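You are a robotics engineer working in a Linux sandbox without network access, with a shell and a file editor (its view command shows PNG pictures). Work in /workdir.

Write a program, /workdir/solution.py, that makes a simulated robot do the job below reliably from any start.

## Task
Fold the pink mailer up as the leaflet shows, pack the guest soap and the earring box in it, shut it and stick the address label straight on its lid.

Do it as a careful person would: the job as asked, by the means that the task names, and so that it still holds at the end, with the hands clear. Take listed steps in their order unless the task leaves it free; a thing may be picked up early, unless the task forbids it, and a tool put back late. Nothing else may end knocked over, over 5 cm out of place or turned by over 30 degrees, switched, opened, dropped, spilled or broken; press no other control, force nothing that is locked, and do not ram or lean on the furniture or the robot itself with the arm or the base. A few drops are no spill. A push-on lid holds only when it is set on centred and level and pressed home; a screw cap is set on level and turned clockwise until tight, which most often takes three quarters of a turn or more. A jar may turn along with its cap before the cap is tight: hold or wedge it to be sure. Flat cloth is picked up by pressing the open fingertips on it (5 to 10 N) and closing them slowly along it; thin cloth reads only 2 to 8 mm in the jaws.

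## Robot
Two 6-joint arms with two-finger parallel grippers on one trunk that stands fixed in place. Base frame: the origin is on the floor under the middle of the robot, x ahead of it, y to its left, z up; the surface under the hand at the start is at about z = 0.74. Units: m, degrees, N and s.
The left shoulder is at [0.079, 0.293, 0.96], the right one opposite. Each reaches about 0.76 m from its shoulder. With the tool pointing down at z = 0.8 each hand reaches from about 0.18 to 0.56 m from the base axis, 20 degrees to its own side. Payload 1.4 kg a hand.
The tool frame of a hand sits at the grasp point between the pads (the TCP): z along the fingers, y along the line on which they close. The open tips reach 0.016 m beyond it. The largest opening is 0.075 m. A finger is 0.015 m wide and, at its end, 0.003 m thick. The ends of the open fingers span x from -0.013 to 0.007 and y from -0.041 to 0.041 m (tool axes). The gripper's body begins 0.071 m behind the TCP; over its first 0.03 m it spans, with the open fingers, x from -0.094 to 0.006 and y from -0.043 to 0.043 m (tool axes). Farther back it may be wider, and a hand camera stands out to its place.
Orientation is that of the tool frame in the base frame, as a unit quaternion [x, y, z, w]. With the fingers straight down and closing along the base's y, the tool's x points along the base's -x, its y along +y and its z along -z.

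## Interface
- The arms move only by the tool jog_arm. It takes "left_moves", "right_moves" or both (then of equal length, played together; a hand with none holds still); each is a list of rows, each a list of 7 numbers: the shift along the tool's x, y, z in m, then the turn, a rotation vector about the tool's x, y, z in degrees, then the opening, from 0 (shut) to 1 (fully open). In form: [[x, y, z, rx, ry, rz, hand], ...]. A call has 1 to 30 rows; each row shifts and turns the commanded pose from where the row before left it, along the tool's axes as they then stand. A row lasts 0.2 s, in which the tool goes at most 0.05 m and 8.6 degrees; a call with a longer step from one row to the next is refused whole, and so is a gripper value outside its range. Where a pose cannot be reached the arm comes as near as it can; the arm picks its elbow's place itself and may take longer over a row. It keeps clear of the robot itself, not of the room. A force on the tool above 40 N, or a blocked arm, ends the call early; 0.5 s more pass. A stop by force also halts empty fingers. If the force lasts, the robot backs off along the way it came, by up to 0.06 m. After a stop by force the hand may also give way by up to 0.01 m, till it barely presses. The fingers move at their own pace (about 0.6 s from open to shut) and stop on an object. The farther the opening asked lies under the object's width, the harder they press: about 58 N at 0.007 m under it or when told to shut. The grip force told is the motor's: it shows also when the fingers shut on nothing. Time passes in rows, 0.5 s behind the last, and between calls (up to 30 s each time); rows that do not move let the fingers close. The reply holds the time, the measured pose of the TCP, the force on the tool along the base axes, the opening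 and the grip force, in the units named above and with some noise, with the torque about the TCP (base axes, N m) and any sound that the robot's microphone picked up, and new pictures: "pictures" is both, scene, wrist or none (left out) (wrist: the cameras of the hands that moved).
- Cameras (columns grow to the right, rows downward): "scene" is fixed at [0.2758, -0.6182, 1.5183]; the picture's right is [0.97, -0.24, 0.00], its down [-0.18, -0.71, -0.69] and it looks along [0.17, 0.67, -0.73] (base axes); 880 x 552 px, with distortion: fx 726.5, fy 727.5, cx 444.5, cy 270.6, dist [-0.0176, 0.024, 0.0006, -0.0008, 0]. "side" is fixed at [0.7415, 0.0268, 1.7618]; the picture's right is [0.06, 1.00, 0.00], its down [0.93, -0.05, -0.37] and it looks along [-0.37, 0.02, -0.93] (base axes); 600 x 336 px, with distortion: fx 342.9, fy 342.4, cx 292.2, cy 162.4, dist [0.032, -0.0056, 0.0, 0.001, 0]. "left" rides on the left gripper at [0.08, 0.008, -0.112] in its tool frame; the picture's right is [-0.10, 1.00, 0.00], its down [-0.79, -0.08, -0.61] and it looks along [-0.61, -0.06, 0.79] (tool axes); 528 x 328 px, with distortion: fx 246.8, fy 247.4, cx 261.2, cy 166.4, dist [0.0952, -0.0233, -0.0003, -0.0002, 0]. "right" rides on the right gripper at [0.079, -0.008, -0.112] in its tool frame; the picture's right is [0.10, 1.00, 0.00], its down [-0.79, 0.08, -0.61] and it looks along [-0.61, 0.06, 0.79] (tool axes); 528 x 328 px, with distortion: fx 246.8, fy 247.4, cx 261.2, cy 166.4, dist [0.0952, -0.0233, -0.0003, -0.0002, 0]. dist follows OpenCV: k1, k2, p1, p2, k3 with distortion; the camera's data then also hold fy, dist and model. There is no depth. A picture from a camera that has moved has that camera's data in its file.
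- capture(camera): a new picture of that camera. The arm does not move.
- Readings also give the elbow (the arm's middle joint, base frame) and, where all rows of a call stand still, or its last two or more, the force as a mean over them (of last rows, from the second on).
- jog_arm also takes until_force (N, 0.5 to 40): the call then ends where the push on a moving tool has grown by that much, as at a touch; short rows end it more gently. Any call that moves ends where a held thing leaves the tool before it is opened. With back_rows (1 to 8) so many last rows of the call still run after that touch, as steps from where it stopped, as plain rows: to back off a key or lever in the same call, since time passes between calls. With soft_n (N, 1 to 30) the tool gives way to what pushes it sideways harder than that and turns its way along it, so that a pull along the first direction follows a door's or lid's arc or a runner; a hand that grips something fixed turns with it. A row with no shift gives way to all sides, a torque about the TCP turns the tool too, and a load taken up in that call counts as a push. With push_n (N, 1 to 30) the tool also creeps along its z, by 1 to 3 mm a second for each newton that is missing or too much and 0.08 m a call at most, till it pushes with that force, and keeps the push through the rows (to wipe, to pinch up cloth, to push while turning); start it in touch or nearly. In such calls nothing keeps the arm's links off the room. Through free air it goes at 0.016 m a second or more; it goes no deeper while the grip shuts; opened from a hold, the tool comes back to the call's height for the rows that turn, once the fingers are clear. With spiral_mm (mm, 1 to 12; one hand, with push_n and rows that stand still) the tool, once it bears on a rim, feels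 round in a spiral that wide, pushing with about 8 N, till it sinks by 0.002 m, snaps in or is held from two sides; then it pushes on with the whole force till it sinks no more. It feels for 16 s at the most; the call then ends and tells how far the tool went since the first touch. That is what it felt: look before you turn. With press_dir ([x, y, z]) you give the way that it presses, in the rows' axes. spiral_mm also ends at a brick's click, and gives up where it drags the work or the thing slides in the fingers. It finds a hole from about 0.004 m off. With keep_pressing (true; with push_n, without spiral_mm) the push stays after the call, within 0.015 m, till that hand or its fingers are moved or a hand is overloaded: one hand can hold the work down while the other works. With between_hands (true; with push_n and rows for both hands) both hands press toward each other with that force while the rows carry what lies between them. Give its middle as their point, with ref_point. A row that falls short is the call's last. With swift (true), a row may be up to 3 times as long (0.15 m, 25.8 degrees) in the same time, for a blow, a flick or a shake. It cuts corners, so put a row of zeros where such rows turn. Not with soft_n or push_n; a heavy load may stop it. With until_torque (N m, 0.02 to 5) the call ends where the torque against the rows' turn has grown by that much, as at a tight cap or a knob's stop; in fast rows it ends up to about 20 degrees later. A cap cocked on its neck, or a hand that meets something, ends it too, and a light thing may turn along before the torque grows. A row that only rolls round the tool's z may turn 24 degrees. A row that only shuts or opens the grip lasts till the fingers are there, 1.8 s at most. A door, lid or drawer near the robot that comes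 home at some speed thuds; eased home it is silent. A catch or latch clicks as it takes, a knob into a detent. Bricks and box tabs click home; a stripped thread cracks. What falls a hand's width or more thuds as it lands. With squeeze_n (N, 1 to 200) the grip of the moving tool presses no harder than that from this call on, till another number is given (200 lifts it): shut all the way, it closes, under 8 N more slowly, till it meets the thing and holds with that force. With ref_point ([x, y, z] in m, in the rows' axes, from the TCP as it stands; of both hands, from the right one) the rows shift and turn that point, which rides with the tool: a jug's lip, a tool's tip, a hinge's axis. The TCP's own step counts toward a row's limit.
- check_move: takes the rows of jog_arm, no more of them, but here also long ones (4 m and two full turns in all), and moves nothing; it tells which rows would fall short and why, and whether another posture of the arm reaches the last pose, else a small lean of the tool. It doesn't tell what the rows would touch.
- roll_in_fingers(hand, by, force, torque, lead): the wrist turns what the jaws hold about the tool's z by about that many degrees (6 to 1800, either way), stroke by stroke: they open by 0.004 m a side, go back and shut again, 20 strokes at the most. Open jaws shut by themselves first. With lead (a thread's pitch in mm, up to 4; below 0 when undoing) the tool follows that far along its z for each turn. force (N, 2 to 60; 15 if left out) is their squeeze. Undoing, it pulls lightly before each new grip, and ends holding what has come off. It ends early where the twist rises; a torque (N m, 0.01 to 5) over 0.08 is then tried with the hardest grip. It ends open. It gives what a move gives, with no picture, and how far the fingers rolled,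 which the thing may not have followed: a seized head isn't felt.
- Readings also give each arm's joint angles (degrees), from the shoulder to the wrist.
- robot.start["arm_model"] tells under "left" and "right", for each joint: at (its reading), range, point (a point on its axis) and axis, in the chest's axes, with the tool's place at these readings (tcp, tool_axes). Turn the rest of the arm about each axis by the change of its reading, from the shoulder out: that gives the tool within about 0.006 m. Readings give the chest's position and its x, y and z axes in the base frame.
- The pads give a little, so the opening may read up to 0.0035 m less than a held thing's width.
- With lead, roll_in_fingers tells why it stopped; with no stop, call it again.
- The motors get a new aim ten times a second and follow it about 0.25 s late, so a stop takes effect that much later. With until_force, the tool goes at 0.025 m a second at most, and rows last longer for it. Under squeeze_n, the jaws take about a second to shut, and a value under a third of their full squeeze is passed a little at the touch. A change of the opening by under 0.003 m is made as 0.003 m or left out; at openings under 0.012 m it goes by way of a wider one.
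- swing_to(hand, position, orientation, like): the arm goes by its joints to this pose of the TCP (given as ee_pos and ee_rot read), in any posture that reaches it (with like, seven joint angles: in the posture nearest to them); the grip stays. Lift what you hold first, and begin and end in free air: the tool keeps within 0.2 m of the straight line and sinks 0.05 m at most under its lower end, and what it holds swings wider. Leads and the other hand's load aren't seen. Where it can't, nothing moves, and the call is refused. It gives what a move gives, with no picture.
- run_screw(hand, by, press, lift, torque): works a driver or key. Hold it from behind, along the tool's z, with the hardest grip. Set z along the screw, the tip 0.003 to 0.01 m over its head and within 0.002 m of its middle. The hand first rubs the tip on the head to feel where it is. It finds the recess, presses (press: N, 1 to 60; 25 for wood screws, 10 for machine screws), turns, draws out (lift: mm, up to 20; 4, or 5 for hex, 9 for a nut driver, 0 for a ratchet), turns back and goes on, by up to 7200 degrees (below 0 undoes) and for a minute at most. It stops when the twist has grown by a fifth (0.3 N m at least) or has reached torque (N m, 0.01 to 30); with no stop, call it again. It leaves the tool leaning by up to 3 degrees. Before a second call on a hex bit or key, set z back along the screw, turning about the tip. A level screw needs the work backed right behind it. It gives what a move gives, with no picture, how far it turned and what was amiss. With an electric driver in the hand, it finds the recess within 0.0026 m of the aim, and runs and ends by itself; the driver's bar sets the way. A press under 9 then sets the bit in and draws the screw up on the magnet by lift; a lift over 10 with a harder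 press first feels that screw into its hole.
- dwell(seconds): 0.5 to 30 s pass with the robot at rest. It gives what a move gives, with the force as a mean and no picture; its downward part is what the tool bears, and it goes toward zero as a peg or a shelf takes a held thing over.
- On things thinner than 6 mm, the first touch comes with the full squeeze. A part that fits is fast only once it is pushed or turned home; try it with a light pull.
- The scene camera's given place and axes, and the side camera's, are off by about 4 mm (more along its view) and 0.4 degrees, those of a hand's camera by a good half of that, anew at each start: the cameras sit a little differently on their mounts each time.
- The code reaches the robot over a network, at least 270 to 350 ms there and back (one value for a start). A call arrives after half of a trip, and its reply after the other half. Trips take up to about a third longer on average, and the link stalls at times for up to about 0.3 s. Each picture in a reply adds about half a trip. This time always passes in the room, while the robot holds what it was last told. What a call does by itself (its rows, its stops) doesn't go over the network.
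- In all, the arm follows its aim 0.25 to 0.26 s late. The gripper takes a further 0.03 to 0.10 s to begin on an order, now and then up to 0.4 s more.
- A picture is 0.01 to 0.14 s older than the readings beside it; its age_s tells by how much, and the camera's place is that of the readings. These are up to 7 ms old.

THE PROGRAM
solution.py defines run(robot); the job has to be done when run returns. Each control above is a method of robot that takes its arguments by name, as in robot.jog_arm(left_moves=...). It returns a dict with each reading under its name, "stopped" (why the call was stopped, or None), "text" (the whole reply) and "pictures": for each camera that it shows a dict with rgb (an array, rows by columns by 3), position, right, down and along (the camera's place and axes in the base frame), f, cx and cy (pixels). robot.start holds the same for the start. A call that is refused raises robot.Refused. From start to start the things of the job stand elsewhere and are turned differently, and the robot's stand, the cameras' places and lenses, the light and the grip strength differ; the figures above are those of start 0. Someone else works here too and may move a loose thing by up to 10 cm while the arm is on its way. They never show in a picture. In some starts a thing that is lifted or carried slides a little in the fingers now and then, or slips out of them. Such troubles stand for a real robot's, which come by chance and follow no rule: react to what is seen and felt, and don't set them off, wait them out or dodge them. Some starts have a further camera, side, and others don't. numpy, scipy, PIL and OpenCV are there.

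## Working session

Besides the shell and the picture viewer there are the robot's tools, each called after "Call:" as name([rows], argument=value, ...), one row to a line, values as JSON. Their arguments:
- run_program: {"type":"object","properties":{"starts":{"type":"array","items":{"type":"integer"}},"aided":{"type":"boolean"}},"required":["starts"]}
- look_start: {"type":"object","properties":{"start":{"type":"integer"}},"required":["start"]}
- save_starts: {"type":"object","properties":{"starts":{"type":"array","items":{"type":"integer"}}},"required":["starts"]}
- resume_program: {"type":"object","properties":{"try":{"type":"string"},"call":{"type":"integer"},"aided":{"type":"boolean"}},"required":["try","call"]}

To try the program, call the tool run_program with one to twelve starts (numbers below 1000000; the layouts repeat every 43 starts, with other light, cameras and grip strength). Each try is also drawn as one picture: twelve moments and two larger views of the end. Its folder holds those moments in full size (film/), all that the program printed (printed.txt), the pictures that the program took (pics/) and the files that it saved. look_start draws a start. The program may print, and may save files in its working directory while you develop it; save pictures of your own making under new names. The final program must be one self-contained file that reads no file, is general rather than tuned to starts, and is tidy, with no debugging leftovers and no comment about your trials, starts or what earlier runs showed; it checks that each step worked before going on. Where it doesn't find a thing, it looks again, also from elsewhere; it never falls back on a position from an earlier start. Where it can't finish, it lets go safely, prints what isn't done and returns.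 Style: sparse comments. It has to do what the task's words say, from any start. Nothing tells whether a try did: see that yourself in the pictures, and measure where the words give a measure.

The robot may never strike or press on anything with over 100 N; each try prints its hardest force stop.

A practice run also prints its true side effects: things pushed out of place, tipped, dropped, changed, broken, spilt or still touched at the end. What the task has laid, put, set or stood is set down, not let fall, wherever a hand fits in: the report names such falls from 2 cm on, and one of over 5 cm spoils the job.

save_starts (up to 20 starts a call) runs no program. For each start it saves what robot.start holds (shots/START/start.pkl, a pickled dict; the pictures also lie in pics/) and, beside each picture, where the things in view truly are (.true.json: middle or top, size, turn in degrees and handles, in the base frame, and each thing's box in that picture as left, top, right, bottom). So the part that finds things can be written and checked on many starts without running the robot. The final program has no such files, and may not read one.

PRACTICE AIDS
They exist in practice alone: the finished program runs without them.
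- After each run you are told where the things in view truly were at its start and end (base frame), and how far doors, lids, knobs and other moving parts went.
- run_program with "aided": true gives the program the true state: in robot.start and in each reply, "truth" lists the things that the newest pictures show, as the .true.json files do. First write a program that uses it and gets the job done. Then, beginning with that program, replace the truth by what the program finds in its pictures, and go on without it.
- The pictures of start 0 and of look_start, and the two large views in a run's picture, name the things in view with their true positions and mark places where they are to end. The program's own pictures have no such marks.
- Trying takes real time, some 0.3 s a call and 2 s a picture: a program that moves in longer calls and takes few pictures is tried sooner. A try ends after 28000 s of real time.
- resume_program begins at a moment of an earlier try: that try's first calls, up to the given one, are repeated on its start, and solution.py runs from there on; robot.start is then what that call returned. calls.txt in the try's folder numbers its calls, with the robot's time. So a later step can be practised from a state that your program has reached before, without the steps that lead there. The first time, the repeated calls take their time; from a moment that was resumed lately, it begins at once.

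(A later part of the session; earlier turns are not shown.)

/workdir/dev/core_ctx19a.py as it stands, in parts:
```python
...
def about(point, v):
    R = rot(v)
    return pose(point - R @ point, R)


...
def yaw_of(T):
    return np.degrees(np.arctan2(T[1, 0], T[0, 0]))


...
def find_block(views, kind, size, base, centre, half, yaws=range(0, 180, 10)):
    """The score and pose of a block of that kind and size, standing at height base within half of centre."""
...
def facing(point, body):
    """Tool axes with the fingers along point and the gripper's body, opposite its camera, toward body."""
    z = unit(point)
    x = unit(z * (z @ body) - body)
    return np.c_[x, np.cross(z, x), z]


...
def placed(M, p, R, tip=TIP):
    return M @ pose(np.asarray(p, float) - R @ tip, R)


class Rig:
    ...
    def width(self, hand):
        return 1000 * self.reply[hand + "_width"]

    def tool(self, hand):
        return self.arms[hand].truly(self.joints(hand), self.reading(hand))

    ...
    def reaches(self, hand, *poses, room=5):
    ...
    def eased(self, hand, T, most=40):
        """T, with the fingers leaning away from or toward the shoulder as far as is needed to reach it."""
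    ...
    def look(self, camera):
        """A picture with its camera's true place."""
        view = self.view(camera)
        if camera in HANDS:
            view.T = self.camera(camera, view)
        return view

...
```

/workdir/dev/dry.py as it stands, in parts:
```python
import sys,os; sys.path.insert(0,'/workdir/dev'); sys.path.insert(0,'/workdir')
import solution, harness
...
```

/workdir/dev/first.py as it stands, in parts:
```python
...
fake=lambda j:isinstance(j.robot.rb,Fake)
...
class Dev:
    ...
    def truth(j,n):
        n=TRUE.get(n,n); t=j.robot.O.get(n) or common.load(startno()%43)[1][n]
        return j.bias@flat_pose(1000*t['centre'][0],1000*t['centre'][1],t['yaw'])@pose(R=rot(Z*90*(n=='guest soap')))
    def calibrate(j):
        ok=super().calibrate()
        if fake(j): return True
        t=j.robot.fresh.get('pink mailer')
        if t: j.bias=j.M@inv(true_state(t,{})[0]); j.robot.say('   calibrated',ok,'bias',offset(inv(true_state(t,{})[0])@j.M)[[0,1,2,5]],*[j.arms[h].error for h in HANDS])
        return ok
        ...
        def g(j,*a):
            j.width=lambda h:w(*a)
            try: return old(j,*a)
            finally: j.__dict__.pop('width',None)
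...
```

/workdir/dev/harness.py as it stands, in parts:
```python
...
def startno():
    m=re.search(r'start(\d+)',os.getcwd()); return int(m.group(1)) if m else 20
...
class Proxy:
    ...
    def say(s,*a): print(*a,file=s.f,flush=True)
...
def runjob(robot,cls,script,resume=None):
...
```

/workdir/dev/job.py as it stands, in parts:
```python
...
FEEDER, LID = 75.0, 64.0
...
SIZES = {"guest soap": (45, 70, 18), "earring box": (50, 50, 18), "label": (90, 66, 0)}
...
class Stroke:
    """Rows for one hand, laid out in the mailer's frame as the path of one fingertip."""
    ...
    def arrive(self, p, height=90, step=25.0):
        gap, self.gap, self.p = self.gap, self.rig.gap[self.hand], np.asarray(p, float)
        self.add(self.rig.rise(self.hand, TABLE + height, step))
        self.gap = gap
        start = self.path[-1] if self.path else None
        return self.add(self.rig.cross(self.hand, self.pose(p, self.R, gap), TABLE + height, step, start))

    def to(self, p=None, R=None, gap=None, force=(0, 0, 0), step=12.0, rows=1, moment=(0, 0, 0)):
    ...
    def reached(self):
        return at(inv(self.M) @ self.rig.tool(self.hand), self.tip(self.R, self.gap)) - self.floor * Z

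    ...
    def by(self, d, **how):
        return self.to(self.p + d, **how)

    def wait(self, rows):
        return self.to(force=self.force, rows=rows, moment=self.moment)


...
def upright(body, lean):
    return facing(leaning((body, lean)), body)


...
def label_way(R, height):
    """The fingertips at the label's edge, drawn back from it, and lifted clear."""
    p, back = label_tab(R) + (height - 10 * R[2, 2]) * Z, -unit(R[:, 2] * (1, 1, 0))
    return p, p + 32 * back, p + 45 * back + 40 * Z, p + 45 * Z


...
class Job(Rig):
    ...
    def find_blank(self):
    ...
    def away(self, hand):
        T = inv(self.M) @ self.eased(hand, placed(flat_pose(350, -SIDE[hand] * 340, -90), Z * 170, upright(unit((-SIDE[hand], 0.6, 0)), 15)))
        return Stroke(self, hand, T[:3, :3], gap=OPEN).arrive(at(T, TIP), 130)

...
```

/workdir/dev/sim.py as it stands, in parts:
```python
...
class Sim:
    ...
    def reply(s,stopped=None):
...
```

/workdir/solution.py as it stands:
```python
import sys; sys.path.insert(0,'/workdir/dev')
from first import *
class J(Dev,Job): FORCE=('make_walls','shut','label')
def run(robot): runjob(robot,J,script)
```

View /workdir/out/a.png

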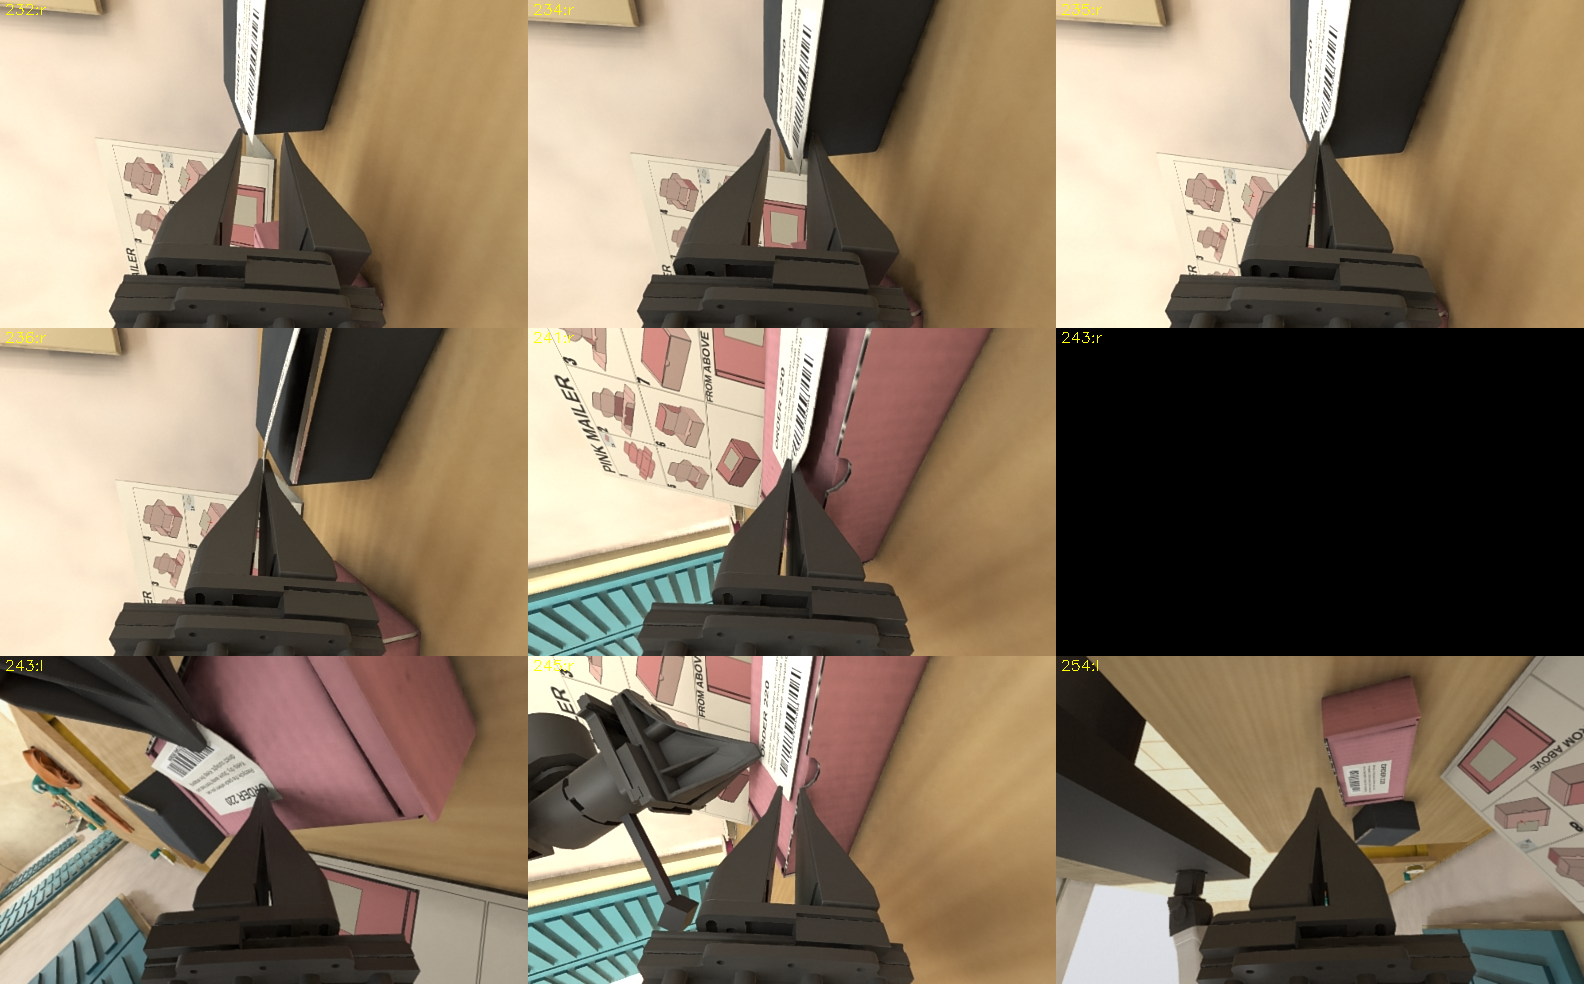

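```bash
cd /workdir; grep -E "^ *9[6-9]\b" runs/041_start20/calls.txt | cut -c1-500; echo; grep -E "^ *6[6-9]\b" runs/043_start20/calls.txt | cut -c1-500; grep -n -B2 -A22 "def pull_label\|def lift_label\|def free_label" dev/job_ctx1*.py dev/first_ctx14.py runs/043_start20/solution.py | cut -c1-220 | head -60; sed -n 40,95p runs/043_start20/solution.py | cut -c1-220
```

```text
96 302.6 s jog_arm
97 304.5 s jog_arm
98 306.5 s jog_arm
99 308.4 s jog_arm

66 203.3 s jog_arm
67 205.4 s jog_arm
68 207.4 s jog_arm
69 210.1 s jog_arm
```

```bash
cd /workdir; for r in 033 034 035 036 037 038 039 040; do echo == $r;  sed -E 's/ [A-Za-z]{1,3}=[-0-9]+//g; s/ M\([^)]*\)//; s/ +/ /g' runs/${r}_start4/log.txt | cut -c1-150 | head -12; done 2>&1 | head -100
```

```text
== 033
9 29s go:10 r[ -0.9 -20.5 77.6] F[0 3 1] w0.1
 down 14 [16. 4. 10.]
10 31s go:10 r[ 0.6 -20.3 76.8] F[-1 -1 8] w0.2
 roll -7 [ 8. -97. -14.]
11 32s go:10 r[ 0.4 -20.1 76.9] F[ 0 -3 7] w0.6 label(0,-0,79,-0,t0)
 roll -10 [ 9. -127. -5.]
12 34s go:10 r[ 0.1 -20.2 76.8] F[-2 0 4] w1.2
 roll -13 [ 18. -137. 3.]
13 36s go:10 r[ -0.3 -20.2 76.1] F[-1 0 8] w1.9
 roll -16 [ 9. -144. 0.]
14 37s go:10 r[ -0.4 -20.1 76.2] F[ 0 -1 7] w2.9
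 roll -19 [ 9. -155. 5.]
== 034
9 29s go:11 r[ 4.7 -18.7 78.2] F[-9 2 0] w0.1
 side 10 [ 6. 6. 20.]
10 31s go:11 r[ -5.3 -21.2 78.8] F[ 7 -1 1] w0.1
 side -10 [ 3. -20. -44.]
11 33s go:11 r[ -0.1 -19.7 78.1] F[-1 -5 5] w0.1
 yaw 12 [ -6. 31. -79.]
12 35s go:11 r[ -3.8 -20.8 78.2] F[ 4 -5 0] w0.1 label(-4,-2,80,-3,t0) feeder(-2,48,37,-3,t0)
 yaw -12 [ 10. -30. 71.]
13 37s go:11 r[ -4.6 -19.7 78.3] F[-2 -1 3] w0.6 feeder(-2,48,38,-3,t0)
 roll 10 [ -13. -120. -1.]
14 39s go:11 r[ -4.9 -19.7 78.3] F[-2 -1 5] w1.0
 roll 14 [ -10. -139. 4.]
== 035
9 29s go:11 r[ 33. -20.8 74. ] F[ 0 1 -4] w20.1
 shift [-7. -6. -8.]
10 31s go:11 r[ 33.2 -20.8 75. ] F[-1 0 0] w0.0 label(0,-0,74,-0,t0)
 shut [-6. -2. -5.]
11 33s go:11 r[ 43. -57.9 18.2] F[0 1 0] w0.0 label(0,-0,75,-0,t0)
 down [ 7. 4. -7.]
12 35s go:11 r[ 42.5 -59.7 13.4] F[-2 -1 2] w0.0
 roll 3 [-4. -8. 0.]
13 36s go:11 r[ 40.5 -59.5 12.9] F[ 0 -2 4] w0.0
 roll 6 [ -2. -10. -1.]
14 38s go:11 r[ 39.1 -59.3 11.3] F[-1 1 2] w0.0
 roll 9 [-6. -7. -2.]
== 036
9 30s go:11 r[ -3.1 -44.2 136.7] F[ 1 0 -4] w20.1
 out [ 8. -1. 2.]
10 35s go:11 r[ 1.7 9.7 74.9] F[-2 3 12] w0.0
 press 10 [-1. -4. -5.]
11 37s go:11 r[ 1.3 8.7 73.2] F[ 0 2 21] w0.0
 press 22 [-0. -3. -8.]
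12 39s go:11 r[ 2.6 6.5 69.8] F[-1 1 28] w0.0
 press 33 [ 4. 0. -6.]
13 41s go:11 r[ 8.5 6. 69.6] F[-10 0 26] w0.0
 shear [ 7. 16. -13.]
14 43s go:11 r[-0.7 5.5 74.6] F[ 0 7 10] w0.0
 drag [12. -4. 0.]
== 037
9 29s go:11 r[ 3.5 -19.4 79.6] F[ 1 -1 -3] w18.4
 open -10 [7. 4. 0.]
10 31s go:11 r[ 4.5 -19.5 78.5] F[-2 2 0] w1.0 label(0,-0,80,-0,t0)
 shut -10 [ -1. 80. -50.]
11 33s go:11 r[ -2.7 -19.9 76. ] F[0 1 3] w18.9 label(0,-0,76,-0,t0)
 open 10 [ -6. -11. -6.]
12 35s go:11 r[ -3.4 -19.5 77.4] F[ 1 -5 7] w0.9 label(0,-0,79,-0,t0)
 shut 10 [ 1. -114. 25.]
13 38s go:11 r[ 4.3 -20.1 79.9] F[ 1 -1 -3] w19.9 label(0,-0,74,-0,t0)
 open -16 [10. 7. 3.]
14 40s go:11 r[ 4.2 -19.9 79.2] F[ 0 -2 0] w2.6 label(0,-0,80,-0,t0)
 shut -16 [ 2. 85. -64.]
== 038
9 30s go:11 r[ -0.8 -43.3 79.3] F[ 0 1 -4] w24.1
 out [-7. -8. 3.]
10 33s go:11 r[ 11.6 -15.3 81.6] F[-1 -2 2] w24.1 label(0,-0,77,-0,t0)
 in [11. 3. -5.]
11 34s go:11 r[ 12.8 -16.9 77.9] F[0 0 3] w24.1 label(0,-0,75,-0,t0)
 adjust [ 2. -1. -9.]
12 36s go:11 r[ 12.9 -17.2 76.9] F[ 0 -2 2] w0.2 label(-0,1,80,-0,t0)
 two tabs [-3. -5. 2.]
13 38s go:11 r[ 11.8 -17. 78.6] F[ 0 3 -5] w0.2
 pull [-14. -18. -20.]
14 40s go:11 r[ 14.7 -16.7 77.1] F[-1 0 0] w0.4 label(-0,1,81,-0,t0)
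 roll -8 [-8. 64. 16.]
== 039
9 30s go:12 r[ 0.3 -112.7 76.3] F[1 9 0] w0.1
 drag [ 7. -21. -7.]
10 32s go:12 r[ 2.3 -113.4 77.4] F[-3 7 0] w0.1 label(-0,-91,80,3,t0) feeder(-2,-41,37,3,t0)
 ease [ -4. -17. 7.]
11 37s go:12 l[-33.8 -48.5 72.4] F[ 2 2 22] w0.0
 pin [ 2. -3. 27.]
12 39s go:12 r[ 0.2 -115. 77.2] F[ 2 16 0] w0.1 label(-0,-91,80,2,t0) feeder(-2,-41,37,2,t0)
 pull 12 [-12. 7. 62.]
13 41s go:12 r[ -0.1 -115.1 77.3] F[ 3 14 -1] w0.1 feeder(-2,-42,37,2,t0)
 pull 18 [-6. 5. 58.]
14 43s go:12 r[ 0. -115.1 77.4] F[-2 15 -1] w0.1
 pull 24 [ -5. -24. -9.]
== 040
18 46s script:21 r[ 15.9 -16.7 78. ] F[-4 0 0] w1.5
 1 [ 7. 57. -1.] 59.4
19 48s script:21 r[ 18.3 -14.6 81.2] F[-1 -2 0] w0.1 label(0,-6,87,2,t49)
 2 [ 2. 10. 8.] 59.1
20 49s script:21 r[ 26.5 -17.9 75.1] F[ 0 -1 3] w0.2 label(10,-14,81,1,t68)
 3 [-2. -3. -3.] 59.9
21 51s script:21 r[ 24.1 -18.9 73.3] F[-1 0 3] w0.3 label(7,-13,79,2,t62)
 4 [-11. -8. -2.] 60.4
```

```bash
cd /workdir; cp solution.py dev/sol_hybrid.py; cat > dev/lab_exp.py <<'E'
import sys; sys.path.insert(0,'/workdir/dev')
from first import *
class J(Dev,Job): pass
def lab(j): return j.robot.fresh.get('address label')
def state(j,tag):
    l=lab(j); f=j.robot.fresh.get('label feeder'); F=j.feeder
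    r=F[:3,:3].T; p=at(inv(F)@j.tool('right'),TIP)
    j.robot.say(f"  @{tag:10s} tip{p} F{np.round(r@j.reply['right_contact_force']).astype(int)} M{np.round(100*r@j.reply['right_moment']).astype(int)} w{j.width('right'):.1f}",l and (l['tilt'],[round(1000*z-740) for z in l['foot_top_z']],np.round(at(inv(F)@j.bias,1000*np.array(l['centre']))).astype(int)[:2]),f and f['tilt'])
    return bool(l) and l['tilt']>3 and not (f and f['tilt']>1)
def trial(j,acts):
    j.robot.force=False
    for t in range(3):
        j.find_blank()
        if j.calibrate(): break
    j.feeder=F=j.truth('label')
    grips=itertools.product((15,22,30,38,46,54),range(-60,61,15),(1,-1))
    for pitch,turn,side in sorted(grips,key=lambda g:g[0]+0.4*abs(g[1])):
        R=rot(-X*pitch)@rot(Z*turn)@facing(Y,side*X)
        if j.reaches('right',*(placed(F,p,R) for p in label_way(R,FEEDER)),room=14): break
    j.robot.say('  @grip',pitch,turn,side)
    high=F[:3,:3].T@j.eased('right',placed(F,(0,-10,140),upright(Y,10)))[:3,:3]
    j.run(Stroke(j,'right',high,frame=F).arrive((0,-10,140),130).wait(1),j.away('left'),pictures='wrist')
    if not fake(j):
        s,P=find_block([j.look('right')],'label',SIZES['label'],FEEDER,F[:2,3],100,yaw_of(F)+np.arange(-30,31,6))
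        j.bias=P@inv(F)@j.bias; j.feeder=F=P
    p,before,_,above=label_way(R,FEEDER); sx=np.sign(p[0])
    st=Stroke(j,'right',R,gap=24,frame=F).arrive(before,140); j.run(st.wait(1)); j.run(st.to(p,step=8))
    p=p+0.6*(p-st.reached()); j.run(st.to(p).wait(1))
    def go(tag,**k):
        j.run(st.wait(1),pictures='wrist',**k); return not fake(j) and state(j,tag)
    def turn(v,c,**k):
        T=about(vec(*c),v); st.to(at(T,st.p),T[:3,:3]@st.R,rows=2,**k)
    def shut(sq=200): st.gap=0; st.wait(3); return go('shut',squeeze_n=sq)
    for a in acts.split():
        j.robot.say('  @==',a); ok=False
        try:
            if a=='base': ok=shut()
            if a=='high': st.by(7*Z); go('up'); ok=shut()
            if a=='low': st.by(-5*Z); go('down'); ok=shut()
            if a=='rise': st.gap=0; st.to(force=8*Z,rows=2).wait(2); ok=go('rise',squeeze_n=200)
            if a=='light': ok=shut(4)
            if a=='deep': st.by(5*Y); ok=shut()
            if a=='tip': st.by(-7*Y+2*Z); ok=shut()
            if a=='corner':
                ok=shut()
                for k in range(2): turn(-sx*Y*12,(sx*15,0,FEEDER)); ok=ok or go('roll')
            if a=='hook':
                st.to(gap=5).wait(2); go('narrow'); st.to(force=7*Z,rows=3); ok=go('hook')
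                if ok: shut()
            if a=='yaw':
                ok=shut()
                for d in (6,-12): turn(Z*d,st.p); ok=ok or go('yaw')
            if not ok:
                st.to(force=3*Z,rows=2); ok=go('3N')
            if not ok:
                st.to(force=9*Z,rows=2); ok=go('9N')
            if ok:
                st.by(25*Z); go('lifted'); j.robot.say('  @RELEASED by',a); return
            st.to(rows=2).to(gap=24).wait(2).to(p,R).wait(1); j.run(st,squeeze_n=200)
        except Trouble as e: j.robot.say('  @trouble',e); return
E
cat > solution.py <<'E'
import sys; sys.path.insert(0,'/workdir/dev')
from lab_exp import *
A='high rise corner light tip hook deep low yaw base'.split()
def run(robot):
    k=[20,4,0,6,13,18,25,36].index(startno()%43)
    runjob(robot,J,lambda j:trial(j,' '.join(A[k:]+A[:k])))
E
cat dev/dry.py; export OMP_NUM_THREADS=1; python3 dev/dry.py 20 4 0 6 13 18 25 36 2>&1 | tail -20; ls
```

```text
import sys,os; sys.path.insert(0,'/workdir/dev'); sys.path.insert(0,'/workdir')
import solution, harness
for n in sys.argv[1:]:
    os.makedirs(f'/tmp/d_start{n}',exist_ok=True); os.chdir(f'/tmp/d_start{n}')
    f=harness.Fake(int(n),getattr(solution,'RESS',{}).get(int(n))); solution.run(f); print(n,'calls',f.n,'sim time',round(f.r['clock']))
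  File "/workdir/dev/harness.py", line 61, in call
    r=getattr(s.rb,name)(**k); s.n+=1
  File "/workdir/dev/harness.py", line 129, in jog_arm
    gap={h:r[h+'_width']*1000 for h in HANDS}; worst=min(worst,clearance(s.arms,q,gap)+(i,),room_gap(s.arms,q,gap,getattr(getattr(s,'proxy',None),'job',None))+(i,)); s.trace.append((s.n,dict(q),gap))
                                                                                            ~~~~~~~~^^^^^^^^^^^^^^^^^^^^^^^^^^^^^^^^^^^^^^^^^^^^^^^^^^^^^^^^^^
  File "/workdir/dev/harness.py", line 45, in room_gap
    P=a+(b-a)*np.linspace(0,1,8)[:,None]; Fp=at(inv(j.feeder),P); L=at(inv(j.leaflet),P)
                                                                       ~~~^^^^^^^^^^^
  File "/workdir/dev/core.py", line 70, in inv
    return pose(-T[:3, :3].T @ T[:3, 3], T[:3, :3].T)
                 ~^^^^^^^^
TypeError: 'NoneType' object is not subscriptable
20 calls 5 sim time 13
4 calls 5 sim time 13
0 calls 5 sim time 13
6 calls 5 sim time 13
13 calls 5 sim time 13
18 calls 5 sim time 13
25 calls 5 sim time 13
36 calls 5 sim time 13
dev
out
pics
runs
shots
solution.py
start0
```

```bash
cd /workdir; ls; cat solution.py; cat dev/lab_exp.py; cat dev/sol_hybrid.py
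```

```text
dev
out
pics
runs
shots
solution.py
start0
import sys; sys.path.insert(0,'/workdir/dev')
from lab_exp import *
A='high rise corner light tip hook deep low yaw base'.split()
def run(robot):
    k=[20,4,0,6,13,18,25,36].index(startno()%43)
    runjob(robot,J,lambda j:trial(j,' '.join(A[k:]+A[:k])))
import sys; sys.path.insert(0,'/workdir/dev')
from first import *
class J(Dev,Job): pass
def lab(j): return j.robot.fresh.get('address label')
def state(j,tag):
    l=lab(j); f=j.robot.fresh.get('label feeder'); F=j.feeder
    r=F[:3,:3].T; p=at(inv(F)@j.tool('right'),TIP)
    j.robot.say(f"  @{tag:10s} tip{p} F{np.round(r@j.reply['right_contact_force']).astype(int)} M{np.round(100*r@j.reply['right_moment']).astype(int)} w{j.width('right'):.1f}",l and (l['tilt'],[round(1000*z-740) for z in l['foot_top_z']],np.round(at(inv(F)@j.bias,1000*np.array(l['centre']))).astype(int)[:2]),f and f['tilt'])
    return bool(l) and l['tilt']>3 and not (f and f['tilt']>1)
def trial(j,acts):
    j.robot.force=False
    for t in range(3):
        j.find_blank()
        if j.calibrate(): break
    j.feeder=F=j.truth('label')
    grips=itertools.product((15,22,30,38,46,54),range(-60,61,15),(1,-1))
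    for pitch,turn,side in sorted(grips,key=lambda g:g[0]+0.4*abs(g[1])):
        R=rot(-X*pitch)@rot(Z*turn)@facing(Y,side*X)
        if j.reaches('right',*(placed(F,p,R) for p in label_way(R,FEEDER)),room=14): break
    j.robot.say('  @grip',pitch,turn,side)
    high=F[:3,:3].T@j.eased('right',placed(F,(0,-10,140),upright(Y,10)))[:3,:3]
    j.run(Stroke(j,'right',high,frame=F).arrive((0,-10,140),130).wait(1),j.away('left'),pictures='wrist')
    if not fake(j):
        s,P=find_block([j.look('right')],'label',SIZES['label'],FEEDER,F[:2,3],100,yaw_of(F)+np.arange(-30,31,6))
        j.bias=P@inv(F)@j.bias; j.feeder=F=P
    p,before,_,above=label_way(R,FEEDER); sx=np.sign(p[0])
    st=Stroke(j,'right',R,gap=24,frame=F).arrive(before,140); j.run(st.wait(1)); j.run(st.to(p,step=8))
    p=p+0.6*(p-st.reached()); j.run(st.to(p).wait(1))
    def go(tag,**k):
        j.run(st.wait(1),pictures='wrist',**k); return not fake(j) and state(j,tag)
    def turn(v,c,**k):
        T=about(vec(*c),v); st.to(at(T,st.p),T[:3,:3]@st.R,rows=2,**k)
    def shut(sq=200): st.gap=0; st.wait(3); return go('shut',squeeze_n=sq)
    for a in acts.split():
        j.robot.say('  @==',a); ok=False
        try:
            if a=='base': ok=shut()
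            if a=='high': st.by(7*Z); go('up'); ok=shut()
            if a=='low': st.by(-5*Z); go('down'); ok=shut()
            if a=='rise': st.gap=0; st.to(force=8*Z,rows=2).wait(2); ok=go('rise',squeeze_n=200)
            if a=='light': ok=shut(4)
            if a=='deep': st.by(5*Y); ok=shut()
            if a=='tip': st.by(-7*Y+2*Z); ok=shut()
            if a=='corner':
                ok=shut()
                for k in range(2): turn(-sx*Y*12,(sx*15,0,FEEDER)); ok=ok or go('roll')
            if a=='hook':
                st.to(gap=5).wait(2); go('narrow'); st.to(force=7*Z,rows=3); ok=go('hook')
                if ok: shut()
            if a=='yaw':
                ok=shut()
                for d in (6,-12): turn(Z*d,st.p); ok=ok or go('yaw')
            if not ok:
                st.to(force=3*Z,rows=2); ok=go('3N')
            if not ok:
                st.to(force=9*Z,rows=2); ok=go('9N')
            if ok:
                st.by(25*Z); go('lifted'); j.robot.say('  @RELEASED by',a); return
            st.to(rows=2).to(gap=24).wait(2).to(p,R).wait(1); j.run(st,squeeze_n=200)
        except Trouble as e: j.robot.say('  @trouble',e); return
import sys; sys.path.insert(0,'/workdir/dev')
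from first import *
class J(Dev,Job): FORCE=('make_walls','shut','label')
def run(robot): runjob(robot,J,script)
```

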